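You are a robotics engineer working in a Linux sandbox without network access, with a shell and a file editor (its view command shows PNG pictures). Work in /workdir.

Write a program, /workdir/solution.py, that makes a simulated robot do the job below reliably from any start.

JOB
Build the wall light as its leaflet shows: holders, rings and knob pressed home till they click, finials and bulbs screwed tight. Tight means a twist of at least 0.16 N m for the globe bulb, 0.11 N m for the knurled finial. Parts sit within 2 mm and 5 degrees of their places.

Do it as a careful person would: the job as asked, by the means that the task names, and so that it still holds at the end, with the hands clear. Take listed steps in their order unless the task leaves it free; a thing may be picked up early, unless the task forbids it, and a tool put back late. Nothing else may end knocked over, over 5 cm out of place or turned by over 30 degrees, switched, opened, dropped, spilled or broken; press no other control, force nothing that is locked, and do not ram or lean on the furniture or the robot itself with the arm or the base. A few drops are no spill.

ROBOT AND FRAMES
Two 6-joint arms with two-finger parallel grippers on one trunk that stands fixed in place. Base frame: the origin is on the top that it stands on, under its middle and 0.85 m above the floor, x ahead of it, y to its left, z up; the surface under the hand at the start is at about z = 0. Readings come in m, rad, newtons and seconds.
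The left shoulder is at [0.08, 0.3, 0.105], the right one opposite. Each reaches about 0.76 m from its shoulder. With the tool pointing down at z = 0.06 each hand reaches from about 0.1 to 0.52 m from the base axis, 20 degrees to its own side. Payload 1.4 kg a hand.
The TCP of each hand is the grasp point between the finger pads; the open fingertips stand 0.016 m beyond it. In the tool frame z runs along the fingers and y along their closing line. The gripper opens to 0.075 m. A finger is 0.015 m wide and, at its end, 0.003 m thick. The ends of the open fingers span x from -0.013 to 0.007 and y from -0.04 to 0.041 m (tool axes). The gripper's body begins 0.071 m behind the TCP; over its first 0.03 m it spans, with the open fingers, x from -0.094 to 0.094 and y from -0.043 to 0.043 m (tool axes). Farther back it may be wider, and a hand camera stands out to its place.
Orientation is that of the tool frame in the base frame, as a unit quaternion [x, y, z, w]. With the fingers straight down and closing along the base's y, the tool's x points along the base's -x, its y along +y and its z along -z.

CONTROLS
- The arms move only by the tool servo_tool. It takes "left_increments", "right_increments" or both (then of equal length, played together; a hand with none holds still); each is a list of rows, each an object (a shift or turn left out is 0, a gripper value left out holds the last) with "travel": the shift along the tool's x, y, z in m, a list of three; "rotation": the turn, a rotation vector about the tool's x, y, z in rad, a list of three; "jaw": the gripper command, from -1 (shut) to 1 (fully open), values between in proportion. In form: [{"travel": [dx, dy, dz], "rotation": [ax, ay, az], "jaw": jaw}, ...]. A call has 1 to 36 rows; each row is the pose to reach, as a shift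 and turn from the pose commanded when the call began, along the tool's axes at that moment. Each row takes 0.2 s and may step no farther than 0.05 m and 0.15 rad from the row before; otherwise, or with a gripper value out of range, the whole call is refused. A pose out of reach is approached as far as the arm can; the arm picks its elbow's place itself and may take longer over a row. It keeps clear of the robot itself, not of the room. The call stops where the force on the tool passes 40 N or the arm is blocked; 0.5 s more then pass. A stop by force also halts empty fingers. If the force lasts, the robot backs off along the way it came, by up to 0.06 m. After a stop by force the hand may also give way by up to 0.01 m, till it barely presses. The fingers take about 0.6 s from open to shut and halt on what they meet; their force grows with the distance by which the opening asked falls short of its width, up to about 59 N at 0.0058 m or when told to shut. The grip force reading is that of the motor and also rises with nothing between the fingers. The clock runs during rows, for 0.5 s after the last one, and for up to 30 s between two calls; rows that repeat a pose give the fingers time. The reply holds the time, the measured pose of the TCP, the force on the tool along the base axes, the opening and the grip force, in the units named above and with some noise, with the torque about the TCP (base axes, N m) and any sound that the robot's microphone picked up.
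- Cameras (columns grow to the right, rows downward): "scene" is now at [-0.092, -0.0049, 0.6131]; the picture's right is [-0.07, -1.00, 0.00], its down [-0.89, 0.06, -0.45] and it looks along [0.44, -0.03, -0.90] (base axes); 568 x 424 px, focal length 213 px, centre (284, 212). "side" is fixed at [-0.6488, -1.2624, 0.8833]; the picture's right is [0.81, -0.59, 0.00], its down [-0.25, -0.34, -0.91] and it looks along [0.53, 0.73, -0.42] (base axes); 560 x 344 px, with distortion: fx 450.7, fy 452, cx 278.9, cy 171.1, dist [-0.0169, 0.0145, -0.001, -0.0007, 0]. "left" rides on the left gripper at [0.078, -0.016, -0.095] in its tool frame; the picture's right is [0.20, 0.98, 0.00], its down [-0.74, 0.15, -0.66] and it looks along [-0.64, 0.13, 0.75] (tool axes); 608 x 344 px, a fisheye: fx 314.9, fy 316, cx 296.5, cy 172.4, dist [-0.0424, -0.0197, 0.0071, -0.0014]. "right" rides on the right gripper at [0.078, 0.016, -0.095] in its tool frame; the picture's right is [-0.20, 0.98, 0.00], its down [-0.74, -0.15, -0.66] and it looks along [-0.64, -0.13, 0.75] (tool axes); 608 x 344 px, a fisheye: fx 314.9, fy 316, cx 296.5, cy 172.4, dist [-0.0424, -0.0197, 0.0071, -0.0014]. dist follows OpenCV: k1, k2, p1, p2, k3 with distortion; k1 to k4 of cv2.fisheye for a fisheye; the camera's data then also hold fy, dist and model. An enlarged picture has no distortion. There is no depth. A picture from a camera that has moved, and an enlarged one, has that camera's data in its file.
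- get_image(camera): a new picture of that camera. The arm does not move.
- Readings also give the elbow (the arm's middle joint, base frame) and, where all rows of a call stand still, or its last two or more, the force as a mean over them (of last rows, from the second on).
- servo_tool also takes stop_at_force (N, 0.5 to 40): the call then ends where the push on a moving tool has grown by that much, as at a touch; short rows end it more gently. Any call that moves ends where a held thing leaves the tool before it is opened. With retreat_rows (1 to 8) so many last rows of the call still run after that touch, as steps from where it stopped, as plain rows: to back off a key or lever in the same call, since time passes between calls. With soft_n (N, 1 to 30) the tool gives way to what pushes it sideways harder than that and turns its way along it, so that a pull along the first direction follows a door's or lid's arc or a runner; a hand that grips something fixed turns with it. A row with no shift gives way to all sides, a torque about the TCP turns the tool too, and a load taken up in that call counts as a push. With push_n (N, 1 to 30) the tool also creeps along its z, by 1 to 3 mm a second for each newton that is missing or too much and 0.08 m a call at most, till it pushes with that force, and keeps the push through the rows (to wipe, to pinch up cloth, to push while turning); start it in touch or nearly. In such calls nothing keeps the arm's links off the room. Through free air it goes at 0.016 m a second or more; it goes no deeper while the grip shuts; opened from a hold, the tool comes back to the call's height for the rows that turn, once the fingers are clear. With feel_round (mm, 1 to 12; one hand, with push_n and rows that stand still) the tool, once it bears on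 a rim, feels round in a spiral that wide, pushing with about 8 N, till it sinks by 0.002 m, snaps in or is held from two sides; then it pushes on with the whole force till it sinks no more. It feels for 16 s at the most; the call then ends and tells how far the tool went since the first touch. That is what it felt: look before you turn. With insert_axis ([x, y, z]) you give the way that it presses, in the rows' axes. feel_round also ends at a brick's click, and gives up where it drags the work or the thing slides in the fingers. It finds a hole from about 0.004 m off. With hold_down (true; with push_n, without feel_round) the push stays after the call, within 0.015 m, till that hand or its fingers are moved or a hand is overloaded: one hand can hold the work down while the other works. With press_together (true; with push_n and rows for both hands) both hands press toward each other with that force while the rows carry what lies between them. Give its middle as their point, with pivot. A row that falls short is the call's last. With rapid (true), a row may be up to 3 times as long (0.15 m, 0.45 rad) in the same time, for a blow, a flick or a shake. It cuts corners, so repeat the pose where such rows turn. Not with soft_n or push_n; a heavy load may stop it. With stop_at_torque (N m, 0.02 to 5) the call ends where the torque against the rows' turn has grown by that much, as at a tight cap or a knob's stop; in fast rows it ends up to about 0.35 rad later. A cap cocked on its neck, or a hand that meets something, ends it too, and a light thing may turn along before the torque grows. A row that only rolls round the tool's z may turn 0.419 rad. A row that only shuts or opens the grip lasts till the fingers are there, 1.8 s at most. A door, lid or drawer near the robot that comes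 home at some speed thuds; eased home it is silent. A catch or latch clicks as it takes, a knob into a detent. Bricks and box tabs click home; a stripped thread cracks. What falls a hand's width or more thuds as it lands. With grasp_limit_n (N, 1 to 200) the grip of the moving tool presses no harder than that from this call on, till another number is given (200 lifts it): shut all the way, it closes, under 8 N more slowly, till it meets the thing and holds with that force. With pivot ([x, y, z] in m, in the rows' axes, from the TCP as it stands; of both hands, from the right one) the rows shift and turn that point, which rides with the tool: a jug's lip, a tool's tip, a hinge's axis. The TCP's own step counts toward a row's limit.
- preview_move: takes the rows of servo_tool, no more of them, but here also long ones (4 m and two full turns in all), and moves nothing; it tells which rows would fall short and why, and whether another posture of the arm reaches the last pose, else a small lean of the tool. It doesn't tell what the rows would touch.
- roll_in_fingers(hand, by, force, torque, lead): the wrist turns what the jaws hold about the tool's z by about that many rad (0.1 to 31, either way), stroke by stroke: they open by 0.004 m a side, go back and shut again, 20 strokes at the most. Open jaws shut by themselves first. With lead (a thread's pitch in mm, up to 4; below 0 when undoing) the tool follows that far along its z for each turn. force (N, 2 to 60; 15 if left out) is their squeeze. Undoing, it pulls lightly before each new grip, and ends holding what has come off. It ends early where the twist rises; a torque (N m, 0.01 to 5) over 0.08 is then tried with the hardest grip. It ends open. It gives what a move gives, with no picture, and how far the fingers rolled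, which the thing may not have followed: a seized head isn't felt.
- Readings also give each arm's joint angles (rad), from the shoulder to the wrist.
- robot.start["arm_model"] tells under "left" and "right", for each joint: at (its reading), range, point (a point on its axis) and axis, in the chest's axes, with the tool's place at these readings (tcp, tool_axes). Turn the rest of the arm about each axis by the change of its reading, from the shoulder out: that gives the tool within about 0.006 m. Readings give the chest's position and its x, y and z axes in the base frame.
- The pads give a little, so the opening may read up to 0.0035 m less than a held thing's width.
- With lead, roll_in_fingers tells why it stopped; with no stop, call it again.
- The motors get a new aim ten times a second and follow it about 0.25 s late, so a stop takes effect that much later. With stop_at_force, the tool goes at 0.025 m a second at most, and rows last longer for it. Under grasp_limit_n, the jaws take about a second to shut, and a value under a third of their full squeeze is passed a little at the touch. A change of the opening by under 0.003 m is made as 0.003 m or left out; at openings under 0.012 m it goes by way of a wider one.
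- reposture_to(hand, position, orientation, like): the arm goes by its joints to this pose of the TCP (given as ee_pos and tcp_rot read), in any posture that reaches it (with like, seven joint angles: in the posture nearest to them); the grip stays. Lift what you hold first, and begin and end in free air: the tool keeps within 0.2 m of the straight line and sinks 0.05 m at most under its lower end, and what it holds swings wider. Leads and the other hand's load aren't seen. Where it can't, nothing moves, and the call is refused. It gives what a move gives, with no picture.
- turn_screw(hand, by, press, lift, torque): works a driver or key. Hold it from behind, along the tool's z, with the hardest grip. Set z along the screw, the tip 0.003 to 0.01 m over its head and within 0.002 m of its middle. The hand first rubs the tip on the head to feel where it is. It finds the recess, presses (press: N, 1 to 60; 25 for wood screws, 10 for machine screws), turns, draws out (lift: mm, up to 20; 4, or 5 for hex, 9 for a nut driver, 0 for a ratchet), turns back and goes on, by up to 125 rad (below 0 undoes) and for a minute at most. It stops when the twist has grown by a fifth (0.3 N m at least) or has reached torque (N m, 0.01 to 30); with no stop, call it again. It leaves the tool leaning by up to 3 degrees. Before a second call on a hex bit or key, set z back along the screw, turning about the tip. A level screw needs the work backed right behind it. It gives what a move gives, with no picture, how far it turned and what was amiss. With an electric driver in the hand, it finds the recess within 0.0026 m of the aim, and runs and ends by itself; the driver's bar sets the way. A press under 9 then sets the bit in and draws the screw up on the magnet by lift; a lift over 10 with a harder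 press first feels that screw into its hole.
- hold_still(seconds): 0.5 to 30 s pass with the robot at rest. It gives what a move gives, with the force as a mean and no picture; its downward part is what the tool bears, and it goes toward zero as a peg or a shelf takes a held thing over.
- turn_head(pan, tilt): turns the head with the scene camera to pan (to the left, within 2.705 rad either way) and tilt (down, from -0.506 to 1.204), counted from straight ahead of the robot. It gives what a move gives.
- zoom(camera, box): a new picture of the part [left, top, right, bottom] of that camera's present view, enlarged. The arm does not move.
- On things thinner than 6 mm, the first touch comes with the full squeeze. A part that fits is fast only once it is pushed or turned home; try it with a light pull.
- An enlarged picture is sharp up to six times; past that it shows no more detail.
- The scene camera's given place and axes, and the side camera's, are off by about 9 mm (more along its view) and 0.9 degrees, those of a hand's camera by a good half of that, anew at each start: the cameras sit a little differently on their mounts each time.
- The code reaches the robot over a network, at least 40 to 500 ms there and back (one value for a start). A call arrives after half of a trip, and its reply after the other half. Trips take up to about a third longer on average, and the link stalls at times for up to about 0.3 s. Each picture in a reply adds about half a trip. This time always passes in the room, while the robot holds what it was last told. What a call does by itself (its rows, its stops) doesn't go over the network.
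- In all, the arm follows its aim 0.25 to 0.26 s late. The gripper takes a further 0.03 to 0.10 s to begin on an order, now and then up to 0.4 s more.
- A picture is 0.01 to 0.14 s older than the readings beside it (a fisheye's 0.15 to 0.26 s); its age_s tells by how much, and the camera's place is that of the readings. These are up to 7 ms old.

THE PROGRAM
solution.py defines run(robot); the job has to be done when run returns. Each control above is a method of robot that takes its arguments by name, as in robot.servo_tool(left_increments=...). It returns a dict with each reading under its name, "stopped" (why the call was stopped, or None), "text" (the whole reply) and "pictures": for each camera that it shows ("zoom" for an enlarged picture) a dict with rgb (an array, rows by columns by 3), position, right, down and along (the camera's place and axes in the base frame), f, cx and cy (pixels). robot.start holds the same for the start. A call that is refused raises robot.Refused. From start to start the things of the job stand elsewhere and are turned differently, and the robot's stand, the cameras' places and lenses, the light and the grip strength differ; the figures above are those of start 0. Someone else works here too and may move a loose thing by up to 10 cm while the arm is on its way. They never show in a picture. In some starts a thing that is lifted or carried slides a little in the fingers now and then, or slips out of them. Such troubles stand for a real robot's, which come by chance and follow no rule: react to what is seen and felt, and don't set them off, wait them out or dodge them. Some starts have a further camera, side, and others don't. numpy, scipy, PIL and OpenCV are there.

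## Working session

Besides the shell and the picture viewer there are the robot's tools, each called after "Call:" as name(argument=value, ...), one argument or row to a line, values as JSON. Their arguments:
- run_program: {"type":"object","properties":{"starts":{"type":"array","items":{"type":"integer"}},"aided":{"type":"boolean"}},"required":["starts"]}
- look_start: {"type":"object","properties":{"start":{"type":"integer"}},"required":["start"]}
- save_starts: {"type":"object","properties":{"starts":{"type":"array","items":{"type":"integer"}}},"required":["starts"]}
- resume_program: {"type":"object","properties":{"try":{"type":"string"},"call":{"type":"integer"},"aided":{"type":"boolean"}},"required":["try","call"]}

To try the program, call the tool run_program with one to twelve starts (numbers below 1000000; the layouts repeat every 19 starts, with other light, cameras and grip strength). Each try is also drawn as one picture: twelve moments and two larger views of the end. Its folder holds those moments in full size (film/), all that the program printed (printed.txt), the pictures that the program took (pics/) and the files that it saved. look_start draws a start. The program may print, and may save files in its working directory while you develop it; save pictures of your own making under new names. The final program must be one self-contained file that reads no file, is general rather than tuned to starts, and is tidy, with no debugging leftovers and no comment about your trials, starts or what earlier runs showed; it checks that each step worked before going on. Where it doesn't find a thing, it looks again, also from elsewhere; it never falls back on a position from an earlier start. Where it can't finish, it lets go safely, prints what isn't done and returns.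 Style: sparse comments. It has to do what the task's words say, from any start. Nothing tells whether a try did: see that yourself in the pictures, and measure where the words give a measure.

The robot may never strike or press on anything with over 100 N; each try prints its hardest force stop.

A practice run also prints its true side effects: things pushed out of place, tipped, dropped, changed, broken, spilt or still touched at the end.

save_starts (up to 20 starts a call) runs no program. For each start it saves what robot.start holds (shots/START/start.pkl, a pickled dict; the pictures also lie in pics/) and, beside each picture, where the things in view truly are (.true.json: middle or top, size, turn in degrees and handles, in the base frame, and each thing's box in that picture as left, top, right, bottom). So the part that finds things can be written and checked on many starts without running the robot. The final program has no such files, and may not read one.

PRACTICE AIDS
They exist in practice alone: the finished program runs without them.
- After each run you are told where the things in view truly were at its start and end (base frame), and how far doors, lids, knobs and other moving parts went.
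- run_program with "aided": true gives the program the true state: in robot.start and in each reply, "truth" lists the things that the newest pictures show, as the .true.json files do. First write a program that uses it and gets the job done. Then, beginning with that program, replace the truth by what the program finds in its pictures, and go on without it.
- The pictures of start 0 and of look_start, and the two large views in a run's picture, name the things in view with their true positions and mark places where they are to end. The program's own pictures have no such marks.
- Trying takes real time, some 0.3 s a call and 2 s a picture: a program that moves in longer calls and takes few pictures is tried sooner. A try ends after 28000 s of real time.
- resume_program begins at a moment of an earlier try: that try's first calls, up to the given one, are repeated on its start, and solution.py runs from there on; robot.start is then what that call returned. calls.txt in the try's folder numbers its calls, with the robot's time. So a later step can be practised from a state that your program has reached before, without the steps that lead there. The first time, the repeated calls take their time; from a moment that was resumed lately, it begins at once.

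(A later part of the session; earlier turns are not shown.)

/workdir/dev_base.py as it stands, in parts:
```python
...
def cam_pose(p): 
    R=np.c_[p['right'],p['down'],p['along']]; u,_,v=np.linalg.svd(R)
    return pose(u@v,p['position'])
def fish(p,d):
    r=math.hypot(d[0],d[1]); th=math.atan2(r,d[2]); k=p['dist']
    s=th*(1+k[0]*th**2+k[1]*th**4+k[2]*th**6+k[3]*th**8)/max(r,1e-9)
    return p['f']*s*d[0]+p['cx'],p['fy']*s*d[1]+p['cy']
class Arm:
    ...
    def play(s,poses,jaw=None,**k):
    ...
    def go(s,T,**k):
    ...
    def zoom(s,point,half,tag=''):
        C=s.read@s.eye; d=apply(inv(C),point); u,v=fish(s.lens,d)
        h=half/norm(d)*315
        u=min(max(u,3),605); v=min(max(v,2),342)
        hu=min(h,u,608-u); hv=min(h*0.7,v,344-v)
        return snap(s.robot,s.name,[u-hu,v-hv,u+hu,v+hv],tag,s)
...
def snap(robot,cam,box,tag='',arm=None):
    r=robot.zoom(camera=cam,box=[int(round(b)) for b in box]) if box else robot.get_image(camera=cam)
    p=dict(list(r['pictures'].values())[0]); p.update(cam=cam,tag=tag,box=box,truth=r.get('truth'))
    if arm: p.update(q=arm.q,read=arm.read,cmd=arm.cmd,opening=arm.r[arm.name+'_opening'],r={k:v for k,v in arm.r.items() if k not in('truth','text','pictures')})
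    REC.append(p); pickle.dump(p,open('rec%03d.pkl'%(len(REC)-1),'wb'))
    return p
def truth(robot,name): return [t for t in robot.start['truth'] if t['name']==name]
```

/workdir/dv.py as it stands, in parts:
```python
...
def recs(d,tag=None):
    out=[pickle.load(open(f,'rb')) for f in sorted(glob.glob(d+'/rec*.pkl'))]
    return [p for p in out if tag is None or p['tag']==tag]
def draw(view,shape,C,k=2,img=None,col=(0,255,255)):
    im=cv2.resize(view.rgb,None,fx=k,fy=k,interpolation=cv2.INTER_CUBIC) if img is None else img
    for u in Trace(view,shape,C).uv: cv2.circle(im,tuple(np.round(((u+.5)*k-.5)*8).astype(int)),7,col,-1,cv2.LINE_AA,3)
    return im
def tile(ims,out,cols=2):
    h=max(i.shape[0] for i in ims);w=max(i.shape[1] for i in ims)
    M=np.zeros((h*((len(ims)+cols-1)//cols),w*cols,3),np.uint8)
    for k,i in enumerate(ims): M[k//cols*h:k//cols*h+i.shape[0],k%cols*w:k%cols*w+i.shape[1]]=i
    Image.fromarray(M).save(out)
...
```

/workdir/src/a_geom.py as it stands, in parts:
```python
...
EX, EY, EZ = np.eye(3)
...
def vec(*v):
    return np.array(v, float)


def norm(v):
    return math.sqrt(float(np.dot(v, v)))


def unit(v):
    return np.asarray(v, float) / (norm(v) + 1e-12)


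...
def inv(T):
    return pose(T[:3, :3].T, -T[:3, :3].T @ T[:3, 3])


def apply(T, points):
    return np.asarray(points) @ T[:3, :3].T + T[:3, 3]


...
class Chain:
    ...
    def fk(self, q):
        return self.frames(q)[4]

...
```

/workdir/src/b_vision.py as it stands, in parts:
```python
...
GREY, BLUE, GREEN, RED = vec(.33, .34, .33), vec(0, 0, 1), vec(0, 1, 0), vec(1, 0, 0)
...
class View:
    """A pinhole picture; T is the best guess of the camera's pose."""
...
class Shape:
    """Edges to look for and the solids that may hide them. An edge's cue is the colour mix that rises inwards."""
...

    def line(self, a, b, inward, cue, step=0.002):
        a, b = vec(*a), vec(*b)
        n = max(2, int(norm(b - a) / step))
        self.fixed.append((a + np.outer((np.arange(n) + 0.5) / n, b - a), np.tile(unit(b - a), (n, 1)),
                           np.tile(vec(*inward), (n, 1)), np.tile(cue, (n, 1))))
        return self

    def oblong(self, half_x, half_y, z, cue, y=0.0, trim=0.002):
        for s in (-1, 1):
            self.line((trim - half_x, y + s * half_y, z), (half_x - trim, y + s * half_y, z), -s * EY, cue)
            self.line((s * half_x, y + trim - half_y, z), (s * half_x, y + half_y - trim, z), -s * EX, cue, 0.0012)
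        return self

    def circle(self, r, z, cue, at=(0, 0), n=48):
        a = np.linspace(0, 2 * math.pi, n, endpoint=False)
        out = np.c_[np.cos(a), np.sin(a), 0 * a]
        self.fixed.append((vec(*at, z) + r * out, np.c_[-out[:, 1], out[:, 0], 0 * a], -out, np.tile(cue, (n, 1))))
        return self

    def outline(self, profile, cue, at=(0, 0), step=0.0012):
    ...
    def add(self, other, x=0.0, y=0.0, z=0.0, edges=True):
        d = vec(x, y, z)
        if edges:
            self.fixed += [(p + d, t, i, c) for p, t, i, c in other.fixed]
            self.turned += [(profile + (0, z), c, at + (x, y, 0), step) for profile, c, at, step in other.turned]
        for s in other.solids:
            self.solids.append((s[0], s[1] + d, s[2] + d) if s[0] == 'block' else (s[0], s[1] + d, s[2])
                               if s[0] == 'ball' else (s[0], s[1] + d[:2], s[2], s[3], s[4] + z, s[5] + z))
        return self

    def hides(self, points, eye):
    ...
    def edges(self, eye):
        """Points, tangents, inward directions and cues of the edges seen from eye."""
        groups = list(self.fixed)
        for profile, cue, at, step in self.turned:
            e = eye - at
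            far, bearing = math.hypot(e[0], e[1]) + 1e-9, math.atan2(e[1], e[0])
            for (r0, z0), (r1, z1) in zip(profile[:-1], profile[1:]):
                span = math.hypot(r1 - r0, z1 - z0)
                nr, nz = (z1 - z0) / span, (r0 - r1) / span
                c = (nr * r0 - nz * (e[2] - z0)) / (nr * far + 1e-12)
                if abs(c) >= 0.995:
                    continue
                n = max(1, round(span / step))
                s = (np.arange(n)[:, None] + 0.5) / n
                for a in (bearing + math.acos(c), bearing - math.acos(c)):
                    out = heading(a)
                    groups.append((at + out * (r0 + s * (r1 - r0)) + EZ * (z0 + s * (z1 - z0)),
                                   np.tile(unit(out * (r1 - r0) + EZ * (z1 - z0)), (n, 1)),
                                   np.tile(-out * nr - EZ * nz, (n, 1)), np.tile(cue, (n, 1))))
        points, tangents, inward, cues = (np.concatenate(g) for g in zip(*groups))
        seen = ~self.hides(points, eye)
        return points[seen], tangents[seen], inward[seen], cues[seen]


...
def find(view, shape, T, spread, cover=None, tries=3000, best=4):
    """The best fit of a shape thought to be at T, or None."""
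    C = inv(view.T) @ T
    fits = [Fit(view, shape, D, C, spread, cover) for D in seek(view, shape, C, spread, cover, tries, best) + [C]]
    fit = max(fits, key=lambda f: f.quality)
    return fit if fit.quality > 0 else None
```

View /workdir/tmp/a.png

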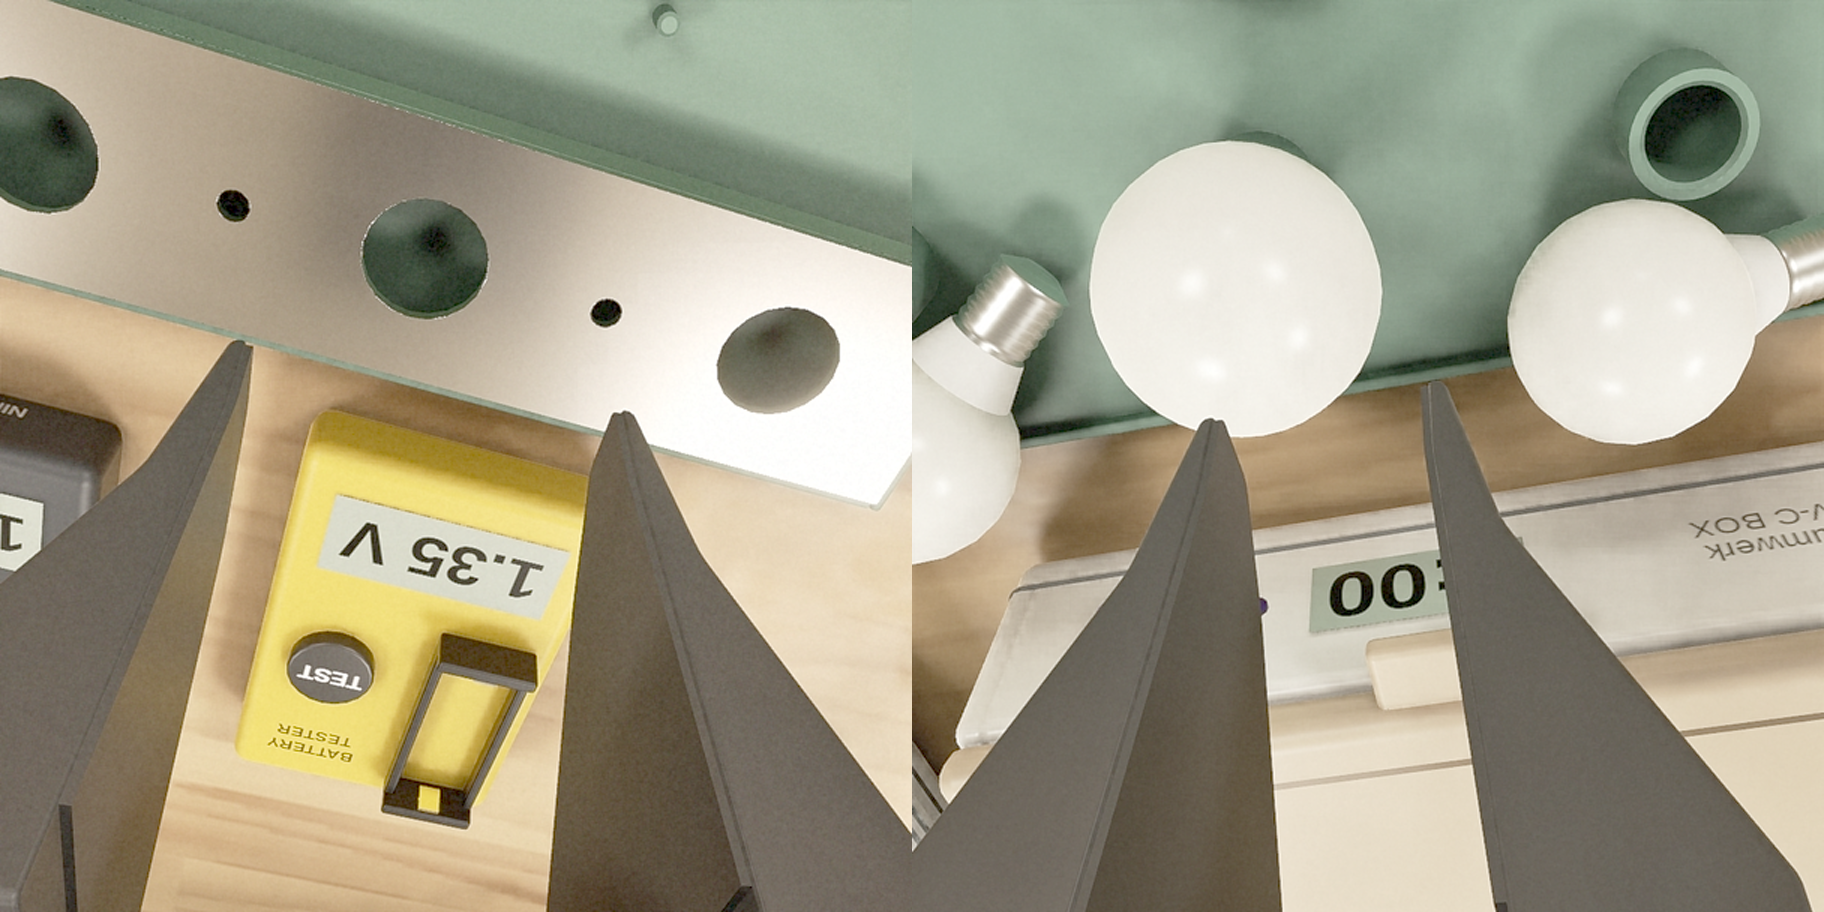

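```bash
cd /workdir
cat > exp.py <<'E'
def tiles(robot,sc,y0,cols,tag,arms):
    C=cam_pose(sc)
    for j in cols:
        for x0,x1 in ((0.0,0.27),(0.23,0.5)):
            ya,yb=y0-0.55+j*0.275-0.02,y0-0.55+(j+1)*0.275+0.02
            d=apply(inv(C),[(x,y,0.01) for x in(x0,x1) for y in(ya,yb)]); uv=sc['f']*d[:,:2]/d[:,2:]+(sc['cx'],sc['cy'])
            lo=np.clip(uv.min(0),0,(560,416)); hi=np.clip(uv.max(0),8,(568,424))
            p=snap(robot,'scene',[*lo,*hi],tag,arms[0])
def run(robot):
    L,R=Arm(robot,'left'),Arm(robot,'right')
    sc=robot.start['pictures']['scene']
    y0=truth(robot,'cover plate')[0]['centre'][1]-0.29
    park=lambda A,j:A.go(A.chain.fk(vec(j,-0.1,1.55,1.3,math.pi/2,0)))
    for A in (L,R): park(A,A.q[0])
    park(R,-1.3); park(L,1.3)
    tiles(robot,sc,y0,(2,3),'surveyA',(L,R))
    park(L,-1.6)
    tiles(robot,sc,y0,(0,1,2),'surveyB',(L,R))
    for A in (L,R):
        park(A,0.6)
        for j in (-0.7,0.1,1):
            A.play([A.cmd]*2,jaw=j); snap(robot,A.name,[160,70,430,240],'fingers',A)
        park(A,-1.3)
    if not CALIB: return
    b=truth(robot,'light backboard')[0]; c=vec(*b['centre'])
    rng=np.random.default_rng(1)
    hull=np.array([(x,y,z) for x,z in((.006,.016),(-.094,-.06),(.1,-.1)) for y in(-.06,.06)])
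    def safe(A,q):
        pts=apply(A.chain.fk(q),hull)
        return (pts[:,2]>np.where(pts[:,0]>0.43,0.26,0.12)).all() and pts[:,0].max()<0.52 and pts[:,0].min()>0.03 and np.linalg.norm((pts-A.chain.base)[:,:2],axis=1).min()>0.1
    for A in (L,R):
        n=0; park(A,0)
        for tries in range(60000):
            q=rng.uniform([-1.0,-0.5,0.4,-0.3,0.5,-1.95],[1.5,1.3,2.4,1.48,2.65,1.95]); T=A.chain.fk(q)
            d=apply(inv(T@A.eye),c); u,v=fish(A.lens,d)
            if not(170<u<430 and 20<v<105 and d[2]>0 and norm(d)<0.42 and (T@A.eye)[2,3]>0.6*norm(d)): continue
            if not all(safe(A,A.q+(q-A.q)*t) for t in np.linspace(0.1,1,10)): continue
            A.go(T); A.zoom(c,0.13,'board'); n+=1
            if n>=(36 if A is L else 16): break
        park(A,A.q[0]); park(A,-1.3)
E
(cat src/a_geom.py dev_base.py exp.py; echo "CALIB=True") > solution.py
```

```text
(no output)
```

Call:
run_program(
  starts=[0,2,5,9,12,15,17],
  aided=true,
)

```text
start 0: the program ran to its end; ended at 250 s after 141 calls; force stops 0; side effects: none; picture: runs/008_start0/film.png
truly, at the start (base frame, m): light backboard middle [0.351, -0.002, 0.027], turned -78.0 degrees; rosette middle [0.328, 0.198, 0.011], turned 145.0 degrees; amber shade middle [0.238, -0.224, 0.012], turned -90.0 degrees; rosette middle [0.305, 0.297, 0.011], turned 105.0 degrees; amber shade middle [0.238, -0.312, 0.012], turned -90.0 degrees; rosette middle [0.236, 0.198, 0.011], turned -114.0 degrees; amber shade middle [0.238, -0.4, 0.012], turned -90.0 degrees; cover plate middle [0.408, 0.29, 0.013], turned -90.0 degrees; lamp holder middle [0.09, 0.153, 0.013], turned 66.0 degrees; shade ring middle [0.312, -0.231, 0.013], turned -163.0 degrees; globe bulb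 middle [0.428, -0.226, 0.024], turned 28.0 degrees; lamp holder middle [0.158, 0.361, 0.013], turned 125.0 degrees; shade ring middle [0.337, -0.3, 0.013], turned -175.0 degrees; globe bulb middle [0.396, -0.308, 0.042], turned -90.0 degrees; lamp holder middle [0.235, 0.318, 0.031], turned -90.0 degrees; shade ring middle [0.323, -0.409, 0.013], turned 26.0 degrees
truly, at the end (base frame, m): light backboard middle [0.351, -0.002, 0.027], turned -78.0 degrees; rosette middle [0.328, 0.198, 0.011], turned 145.0 degrees; amber shade middle [0.238, -0.224, 0.012], turned -90.0 degrees; rosette middle [0.305, 0.297, 0.011], turned 105.0 degrees; amber shade middle [0.238, -0.312, 0.012], turned -90.0 degrees; rosette middle [0.236, 0.198, 0.011], turned -114.0 degrees; amber shade middle [0.238, -0.4, 0.012], turned -90.0 degrees; cover plate middle [0.408, 0.29, 0.013], turned -90.0 degrees; lamp holder middle [0.09, 0.153, 0.013], turned 66.0 degrees; shade ring middle [0.312, -0.231, 0.013], turned -163.0 degrees; globe bulb middle [0.428, -0.226, 0.024], turned 28.0 degrees; lamp holder middle [0.158, 0.361, 0.013], turned 125.0 degrees; shade ring middle [0.337, -0.3, 0.013], turned -175.0 degrees; globe bulb middle [0.396, -0.308, 0.042], turned -90.0 degrees; lamp holder middle [0.235, 0.318, 0.031], turned -90.0 degrees; shade ring middle [0.323, -0.409, 0.013], turned 26.0 degrees

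start 2: the program ran to its end; ended at 243 s after 141 calls; force stops 0; side effects: none; picture: runs/008_start2/film.png
truly, at the start (base frame, m): light backboard middle [0.273, 0.103, 0.027], turned -51.0 degrees; rosette middle [0.305, 0.305, 0.011], turned -90.0 degrees; amber shade middle [0.235, -0.122, 0.012], turned -90.0 degrees; rosette middle [0.289, 0.38, 0.011], turned 10.0 degrees; amber shade middle [0.235, -0.21, 0.012], turned -90.0 degrees; rosette middle [0.305, 0.461, 0.011], turned -90.0 degrees; amber shade middle [0.235, -0.298, 0.012], turned -90.0 degrees; cover plate middle [0.408, 0.39, 0.013], turned -90.0 degrees; lamp holder middle [0.228, 0.416, 0.018], turned -167.0 degrees; shade ring middle [0.327, -0.098, 0.013], turned 94.0 degrees; globe bulb middle [0.429, -0.147, 0.025], turned -22.0 degrees; lamp holder middle [0.133, 0.402, 0.012], turned -39.0 degrees; shade ring middle [0.3, -0.174, 0.013], turned 8.0 degrees; globe bulb middle [0.424, -0.232, 0.024], turned 0.0 degrees; lamp holder middle [0.144, 0.504, 0.013], turned -127.0 degrees; shade ring middle [0.3, -0.26, 0.013], turned -143.0 degrees
truly, at the end (base frame, m): light backboard middle [0.273, 0.103, 0.027], turned -51.0 degrees; rosette middle [0.305, 0.305, 0.011], turned -90.0 degrees; amber shade middle [0.235, -0.122, 0.012], turned -90.0 degrees; rosette middle [0.289, 0.38, 0.011], turned 10.0 degrees; amber shade middle [0.235, -0.21, 0.012], turned -90.0 degrees; rosette middle [0.305, 0.461, 0.011], turned -90.0 degrees; amber shade middle [0.235, -0.298, 0.012], turned -90.0 degrees; cover plate middle [0.408, 0.39, 0.013], turned -90.0 degrees; lamp holder middle [0.228, 0.416, 0.018], turned -167.0 degrees; shade ring middle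 [0.327, -0.098, 0.013], turned 94.0 degrees; globe bulb middle [0.429, -0.147, 0.025], turned -22.0 degrees; lamp holder middle [0.133, 0.402, 0.012], turned -39.0 degrees; shade ring middle [0.3, -0.174, 0.013], turned 8.0 degrees; globe bulb middle [0.424, -0.232, 0.024], turned 0.0 degrees; lamp holder middle [0.144, 0.504, 0.013], turned -127.0 degrees; shade ring middle [0.3, -0.26, 0.013], turned -143.0 degrees

start 5: the program ran to its end; ended at 273 s after 141 calls; force stops 0; side effects: none; picture: runs/008_start5/film.png
truly, at the start (base frame, m): light backboard middle [0.344, 0.2, 0.027], turned -97.0 degrees; rosette middle [0.305, 0.405, 0.011], turned -90.0 degrees; amber shade middle [0.238, -0.024, 0.012], turned -90.0 degrees; rosette middle [0.305, 0.483, 0.011], turned -90.0 degrees; amber shade middle [0.238, -0.112, 0.012], turned -90.0 degrees; rosette middle [0.273, 0.575, 0.011], turned -16.0 degrees; amber shade middle [0.238, -0.2, 0.012], turned -90.0 degrees; cover plate middle [0.408, 0.49, 0.013], turned -90.0 degrees; lamp holder middle [0.149, 0.496, 0.013], turned 176.0 degrees; shade ring middle [0.318, -0.024, 0.013], turned -90.0 degrees; globe bulb middle [0.396, -0.024, 0.042], turned -90.0 degrees; lamp holder middle [0.088, 0.527, 0.013], turned -116.0 degrees; shade ring middle [0.333, -0.079, 0.013], turned 8.0 degrees; globe bulb middle [0.396, -0.108, 0.042], turned -90.0 degrees; lamp holder middle [0.128, 0.39, 0.013], turned -80.0 degrees; shade ring middle [0.318, -0.184, 0.013], turned -90.0 degrees
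truly, at the end (base frame, m): light backboard middle [0.344, 0.2, 0.027], turned -97.0 degrees; rosette middle [0.305, 0.405, 0.011], turned -90.0 degrees; amber shade middle [0.238, -0.024, 0.012], turned -90.0 degrees; rosette middle [0.305, 0.483, 0.011], turned -90.0 degrees; amber shade middle [0.238, -0.112, 0.012], turned -90.0 degrees; rosette middle [0.273, 0.575, 0.011], turned -16.0 degrees; amber shade middle [0.238, -0.2, 0.012], turned -90.0 degrees; cover plate middle [0.408, 0.49, 0.013], turned -90.0 degrees; lamp holder middle [0.149, 0.496, 0.013], turned 176.0 degrees; shade ring middle [0.318, -0.024, 0.013], turned -90.0 degrees; globe bulb middle [0.396, -0.024, 0.042], turned -90.0 degrees; lamp holder middle [0.088, 0.527, 0.013], turned -116.0 degrees; shade ring middle [0.333, -0.079, 0.013], turned 8.0 degrees; globe bulb middle [0.396, -0.108, 0.042], turned -90.0 degrees; lamp holder middle [0.128, 0.39, 0.013], turned -80.0 degrees; shade ring middle [0.318, -0.184, 0.013], turned -90.0 degrees

start 9: the program ran to its end; ended at 180 s after 115 calls; force stops 0; side effects: none; picture: runs/008_start9/film.png
truly, at the start (base frame, m): light backboard middle [0.309, 0.199, 0.027], turned 12.0 degrees; rosette middle [0.305, 0.405, 0.011], turned -90.0 degrees; amber shade middle [0.238, -0.024, 0.012], turned -90.0 degrees; rosette middle [0.296, 0.48, 0.011], turned 35.0 degrees; amber shade middle [0.238, -0.112, 0.012], turned -90.0 degrees; rosette middle [0.305, 0.561, 0.011], turned -90.0 degrees; amber shade middle [0.238, -0.2, 0.012], turned -90.0 degrees; cover plate middle [0.408, 0.49, 0.013], turned -90.0 degrees; lamp holder middle [0.218, 0.498, 0.017], turned -11.0 degrees; shade ring middle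 [0.302, 0.0, 0.013], turned 112.0 degrees; globe bulb middle [0.452, 0.115, 0.02], turned -104.0 degrees; lamp holder middle [0.082, 0.476, 0.013], turned 117.0 degrees; shade ring middle [0.331, -0.126, 0.013], turned 44.0 degrees; globe bulb middle [0.396, -0.108, 0.042], turned -90.0 degrees; lamp holder middle [0.143, 0.552, 0.013], turned 112.0 degrees; shade ring middle [0.318, -0.184, 0.013], turned -90.0 degrees
truly, at the end (base frame, m): light backboard middle [0.309, 0.199, 0.027], turned 12.0 degrees; rosette middle [0.305, 0.405, 0.011], turned -90.0 degrees; amber shade middle [0.238, -0.024, 0.012], turned -90.0 degrees; rosette middle [0.296, 0.48, 0.011], turned 35.0 degrees; amber shade middle [0.238, -0.112, 0.012], turned -90.0 degrees; rosette middle [0.305, 0.561, 0.011], turned -90.0 degrees; amber shade middle [0.238, -0.2, 0.012], turned -90.0 degrees; cover plate middle [0.408, 0.49, 0.013], turned -90.0 degrees; lamp holder middle [0.218, 0.498, 0.017], turned -11.0 degrees; shade ring middle [0.302, 0.0, 0.013], turned 112.0 degrees; globe bulb middle [0.452, 0.115, 0.02], turned -104.0 degrees; lamp holder middle [0.082, 0.476, 0.013], turned 117.0 degrees; shade ring middle [0.331, -0.126, 0.013], turned 44.0 degrees; globe bulb middle [0.396, -0.108, 0.042], turned -90.0 degrees; lamp holder middle [0.143, 0.552, 0.013], turned 112.0 degrees; shade ring middle [0.318, -0.184, 0.013], turned -90.0 degrees

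start 12: the program ran to its end; ended at 155 s after 97 calls; force stops 0; side effects: none; picture: runs/008_start12/film.png
truly, at the start (base frame, m): light backboard middle [0.292, 0.292, 0.027], turned 54.0 degrees; rosette middle [0.305, 0.505, 0.011], turned -90.0 degrees; amber shade middle [0.238, 0.076, 0.012], turned -90.0 degrees; rosette middle [0.295, 0.593, 0.011], turned -65.0 degrees; amber shade middle [0.238, -0.012, 0.012], turned -90.0 degrees; rosette middle [0.259, 0.684, 0.011], turned -149.0 degrees; amber shade middle [0.238, -0.1, 0.012], turned -90.0 degrees; cover plate middle [0.408, 0.59, 0.013], turned -90.0 degrees; lamp holder middle [0.073, 0.531, 0.013], turned -28.0 degrees; shade ring middle [0.316, 0.077, 0.013], turned -88.0 degrees; globe bulb middle [0.356, 0.083, 0.025], turned 146.0 degrees; lamp holder middle [0.174, 0.561, 0.012], turned 163.0 degrees; shade ring middle [0.306, 0.018, 0.013], turned 9.0 degrees; globe bulb middle [0.423, -0.017, 0.027], turned 77.0 degrees; lamp holder middle [0.242, 0.635, 0.017], turned 57.0 degrees; shade ring middle [0.323, -0.07, 0.013], turned 147.0 degrees
truly, at the end (base frame, m): light backboard middle [0.292, 0.292, 0.027], turned 54.0 degrees; rosette middle [0.305, 0.505, 0.011], turned -90.0 degrees; amber shade middle [0.238, 0.076, 0.012], turned -90.0 degrees; rosette middle [0.295, 0.593, 0.011], turned -65.0 degrees; amber shade middle [0.238, -0.012, 0.012], turned -90.0 degrees; rosette middle [0.259, 0.684, 0.011], turned -149.0 degrees; amber shade middle [0.238, -0.1, 0.012], turned -90.0 degrees; cover plate middle [0.408, 0.59, 0.013], turned -90.0 degrees; lamp holder middle [0.073, 0.531, 0.013], turned -28.0 degrees; shade ring middle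 [0.316, 0.077, 0.013], turned -88.0 degrees; globe bulb middle [0.356, 0.083, 0.025], turned 146.0 degrees; lamp holder middle [0.174, 0.561, 0.012], turned 163.0 degrees; shade ring middle [0.306, 0.018, 0.013], turned 9.0 degrees; globe bulb middle [0.423, -0.017, 0.027], turned 77.0 degrees; lamp holder middle [0.242, 0.635, 0.017], turned 57.0 degrees; shade ring middle [0.323, -0.07, 0.013], turned 147.0 degrees

start 15: the program ran to its end; ended at 236 s after 141 calls; force stops 0; side effects: none; picture: runs/008_start15/film.png
truly, at the start (base frame, m): light backboard middle [0.31, 0.053, 0.027], turned -8.0 degrees; rosette middle [0.28, 0.249, 0.011], turned 179.0 degrees; amber shade middle [0.241, -0.156, 0.012], turned -88.0 degrees; rosette middle [0.241, 0.38, 0.011], turned 59.0 degrees; amber shade middle [0.245, -0.244, 0.012], turned -88.0 degrees; rosette middle [0.322, 0.346, 0.011], turned 104.0 degrees; amber shade middle [0.249, -0.332, 0.012], turned -88.0 degrees; cover plate middle [0.408, 0.34, 0.013], turned -90.0 degrees; lamp holder middle [0.178, 0.205, 0.013], turned -78.0 degrees; shade ring middle [0.33, -0.134, 0.013], turned 32.0 degrees; globe bulb middle [0.399, -0.149, 0.042], turned -88.0 degrees; lamp holder middle [0.235, 0.308, 0.031], turned -90.0 degrees; shade ring middle [0.345, -0.201, 0.013], turned -90.0 degrees; globe bulb middle [0.403, -0.233, 0.042], turned -88.0 degrees; lamp holder middle [0.113, 0.482, 0.012], turned -27.0 degrees; shade ring middle [0.345, -0.322, 0.013], turned 137.0 degrees
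truly, at the end (base frame, m): light backboard middle [0.31, 0.053, 0.027], turned -8.0 degrees; rosette middle [0.28, 0.249, 0.011], turned 179.0 degrees; amber shade middle [0.241, -0.156, 0.012], turned -88.0 degrees; rosette middle [0.241, 0.38, 0.011], turned 59.0 degrees; amber shade middle [0.245, -0.244, 0.012], turned -88.0 degrees; rosette middle [0.322, 0.346, 0.011], turned 104.0 degrees; amber shade middle [0.249, -0.332, 0.012], turned -88.0 degrees; cover plate middle [0.408, 0.34, 0.013], turned -90.0 degrees; lamp holder middle [0.178, 0.205, 0.013], turned -78.0 degrees; shade ring middle [0.33, -0.134, 0.013], turned 32.0 degrees; globe bulb middle [0.399, -0.149, 0.042], turned -88.0 degrees; lamp holder middle [0.235, 0.308, 0.031], turned -90.0 degrees; shade ring middle [0.345, -0.201, 0.013], turned -90.0 degrees; globe bulb middle [0.403, -0.233, 0.042], turned -88.0 degrees; lamp holder middle [0.113, 0.482, 0.012], turned -27.0 degrees; shade ring middle [0.345, -0.322, 0.013], turned 137.0 degrees

start 17: the program ran to its end; ended at 243 s after 141 calls; force stops 0; side effects: none; picture: runs/008_start17/film.png
truly, at the start (base frame, m): light backboard middle [0.308, 0.086, 0.027], turned -60.0 degrees; rosette middle [0.326, 0.29, 0.011], turned 142.0 degrees; amber shade middle [0.238, -0.124, 0.012], turned -90.0 degrees; rosette middle [0.24, 0.431, 0.011], turned 117.0 degrees; amber shade middle [0.238, -0.212, 0.012], turned -90.0 degrees; rosette middle [0.332, 0.443, 0.011], turned -4.0 degrees; amber shade middle [0.238, -0.3, 0.012], turned -90.0 degrees; cover plate middle [0.408, 0.39, 0.013], turned -90.0 degrees; lamp holder middle [0.082, 0.436, 0.012], turned 152.0 degrees; shade ring middle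 [0.326, -0.133, 0.013], turned 71.0 degrees; globe bulb middle [0.396, -0.124, 0.042], turned -90.0 degrees; lamp holder middle [0.138, 0.283, 0.012], turned -18.0 degrees; shade ring middle [0.301, -0.19, 0.013], turned 167.0 degrees; globe bulb middle [0.437, -0.221, 0.024], turned 3.0 degrees; lamp holder middle [0.078, 0.516, 0.013], turned 8.0 degrees; shade ring middle [0.312, -0.309, 0.013], turned 23.0 degrees
truly, at the end (base frame, m): light backboard middle [0.308, 0.086, 0.027], turned -60.0 degrees; rosette middle [0.326, 0.29, 0.011], turned 142.0 degrees; amber shade middle [0.238, -0.124, 0.012], turned -90.0 degrees; rosette middle [0.24, 0.431, 0.011], turned 117.0 degrees; amber shade middle [0.238, -0.212, 0.012], turned -90.0 degrees; rosette middle [0.332, 0.443, 0.011], turned -4.0 degrees; amber shade middle [0.238, -0.3, 0.012], turned -90.0 degrees; cover plate middle [0.408, 0.39, 0.013], turned -90.0 degrees; lamp holder middle [0.082, 0.436, 0.012], turned 152.0 degrees; shade ring middle [0.326, -0.133, 0.013], turned 71.0 degrees; globe bulb middle [0.396, -0.124, 0.042], turned -90.0 degrees; lamp holder middle [0.138, 0.283, 0.012], turned -18.0 degrees; shade ring middle [0.301, -0.19, 0.013], turned 167.0 degrees; globe bulb middle [0.437, -0.221, 0.024], turned 3.0 degrees; lamp holder middle [0.078, 0.516, 0.013], turned 8.0 degrees; shade ring middle [0.312, -0.309, 0.013], turned 23.0 degrees
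```

```bash
cd /workdir; cat runs/008*/log.txt; python3 - <<'E'
s=open('src/b_vision.py').read()
s=s.replace('''    def line(self, a, b, inward, cue, step=0.002):
        a, b = vec(*a), vec(*b)
        n = max(2, int(norm(b - a) / step))
        self.fixed.append((a + np.outer((np.arange(n) + 0.5) / n, b - a), np.tile(unit(b - a), (n, 1)),
                           np.tile(vec(*inward), (n, 1)), np.tile(cue, (n, 1))))
        return self

    def oblong(self, half_x, half_y, z, cue, y=0.0, trim=0.002):
        for s in (-1, 1):
            self.line((trim - half_x, y + s * half_y, z), (half_x - trim, y + s * half_y, z), -s * EY, cue)
            self.line((s * half_x, y + trim - half_y, z), (s * half_x, y + half_y - trim, z), -s * EX, cue, 0.0012)
        return self

    def circle(self, r, z, cue, at=(0, 0), n=48):
        a = np.linspace(0, 2 * math.pi, n, endpoint=False)
        out = np.c_[np.cos(a), np.sin(a), 0 * a]
        self.fixed.append((vec(*at, z) + r * out, np.c_[-out[:, 1], out[:, 0], 0 * a], -out, np.tile(cue, (n, 1))))
        return self
''','''    def line(self, a, b, inward, cue, step=0.002, side=0):
        """With side 1 or -1 an edge counts only when seen from its outer or inner side."""
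        a, b = vec(*a), vec(*b)
        n = max(2, int(norm(b - a) / step))
        inward = np.tile(vec(*inward), (n, 1))
        self.fixed.append((a + np.outer((np.arange(n) + 0.5) / n, b - a), np.tile(unit(b - a), (n, 1)),
                           inward, np.tile(cue, (n, 1)), -side * inward))
        return self

    def oblong(self, half_x, half_y, z, cue, y=0.0, trim=0.002, side=0):
        for s in (-1, 1):
            self.line((trim - half_x, y + s * half_y, z), (half_x - trim, y + s * half_y, z), -s * EY, cue, 0.0025, side)
            self.line((s * half_x, y + trim - half_y, z), (s * half_x, y + half_y - trim, z), -s * EX, cue, 0.0012, side)
        return self

    def circle(self, r, z, cue, at=(0, 0), n=48, side=0, face=0):
        """With face 1 or -1 it counts only when seen from above or below."""
        a = np.linspace(0, 2 * math.pi, n, endpoint=False)
        out = np.c_[np.cos(a), np.sin(a), 0 * a]
        self.fixed.append((vec(*at, z) + r * out, np.c_[-out[:, 1], out[:, 0], 0 * a], -out, np.tile(cue, (n, 1)),
                           side * out + face * EZ))
        return self
''')
s=s.replace("self.fixed += [(p + d, t, i, c) for p, t, i, c in other.fixed]","self.fixed += [(g[0] + d,) + g[1:] for g in other.fixed]")
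s=s.replace("np.tile(-out * nr - EZ * nz, (n, 1)), np.tile(cue, (n, 1))))","np.tile(-out * nr - EZ * nz, (n, 1)), np.tile(cue, (n, 1)), np.zeros((n, 3))))")
s=s.replace('''        points, tangents, inward, cues = (np.concatenate(g) for g in zip(*groups))
        seen = ~self.hides(points, eye)
''','''        points, tangents, inward, cues, facing = (np.concatenate(g) for g in zip(*groups))
        seen = (((eye - points) * facing).sum(1) >= 0) & ~self.hides(points, eye)
''')
open('src/b_vision.py','w').write(s)
E
cat > t_fing.py <<'E'
exec(open('ba.py').read())
F=dict(ax=.004,ay=.0,az=.016,tw=.0025,kx=.0065,ky=.0065,kz=-.012,ox=.007,oy=.020,ix=.007,iy=.002,cx=-.010,cy=0.,cz=.015,dx=-.05,dy=.002)
def fingers(F,gap):
    g=type('o',(),F); s=Shape()
    for k in(-1,1):
        p=lambda x,y,z:(x,k*(y+gap/2),z)
        s.line(p(g.ax,g.ay+g.tw,g.az-.001),p(g.kx,g.ky,g.kz),-k*EY,-GREY,.0011)
        s.line(p(g.kx,g.ky,g.kz),p(g.ox,g.oy,-.04),-k*EY,-GREY,.0011)
        s.line(p(g.ax,g.ay,g.az-.001),p(g.ix,g.iy,-.04),k*EY,-GREY,.0013,side=-1)
        s.line(p(g.ax-.001,g.ay,g.az),p(g.cx,g.cy,g.cz),k*EY,-GREY,.0011,side=1)
        s.line(p(g.cx,g.cy,g.cz),p(g.dx,g.dy,-.03),k*EY,-GREY,.002,side=1)
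        s.line(p(g.ax,g.ay+.0005,g.az),p(g.ax,g.ay+g.tw-.0005,g.az),-EZ,-GREY,.0003)
    return s
EYE={'left':np.array([[0.2022,-0.7385,-0.6433,0.0786],[0.9794,0.1524,0.1328,-0.0158],[0,-0.6568,0.754,-0.0951],[0,0,0,1]]),'right':np.array([[-0.2038,-0.7388,-0.6424,0.0785],[0.979,-0.1534,-0.1341,0.0162],[0.0006,-0.6562,0.7546,-0.0949],[0,0,0,1]])}
if __name__=='__main__':
    its=[]
    for d in sorted(glob.glob('runs/008*')):
        for p in recs(d,'fingers'):
            v=View(p); v.T=EYE[p['cam']]
            f=find(v,fingers(F,p['opening']),np.eye(4),np.diag([.004]*3+[.008]*3))
            its.append(dict(view=v,C=f.C,gap=p['opening'],q=f.quality,cam=p['cam'],d=d))
    print(np.round([i['q'] for i in its],2))
    pickle.dump([{k:v for k,v in i.items() if k!='view'} for i in its],open('tmp/fing.pkl','wb'))
    tile([draw(i['view'],fingers(F,i['gap']),i['C'],1) for i in its[:6]],'tmp/a.png',3)
E
python3 t_fing.py
```

```text
[0.55 0.5  0.55 0.42 0.45 0.56 0.51 0.48 0.62 0.52 0.54 0.6  0.45 0.57 0.64 0.5  0.55 0.55 0.48 0.59 0.62 0.48 0.45 0.62 0.45 0.51 0.62 0.48 0.47 0.57 0.41 0.41 0.62 0.54 0.5  0.48 0.47 0.51 0.62
 0.56 0.58 0.57]
```

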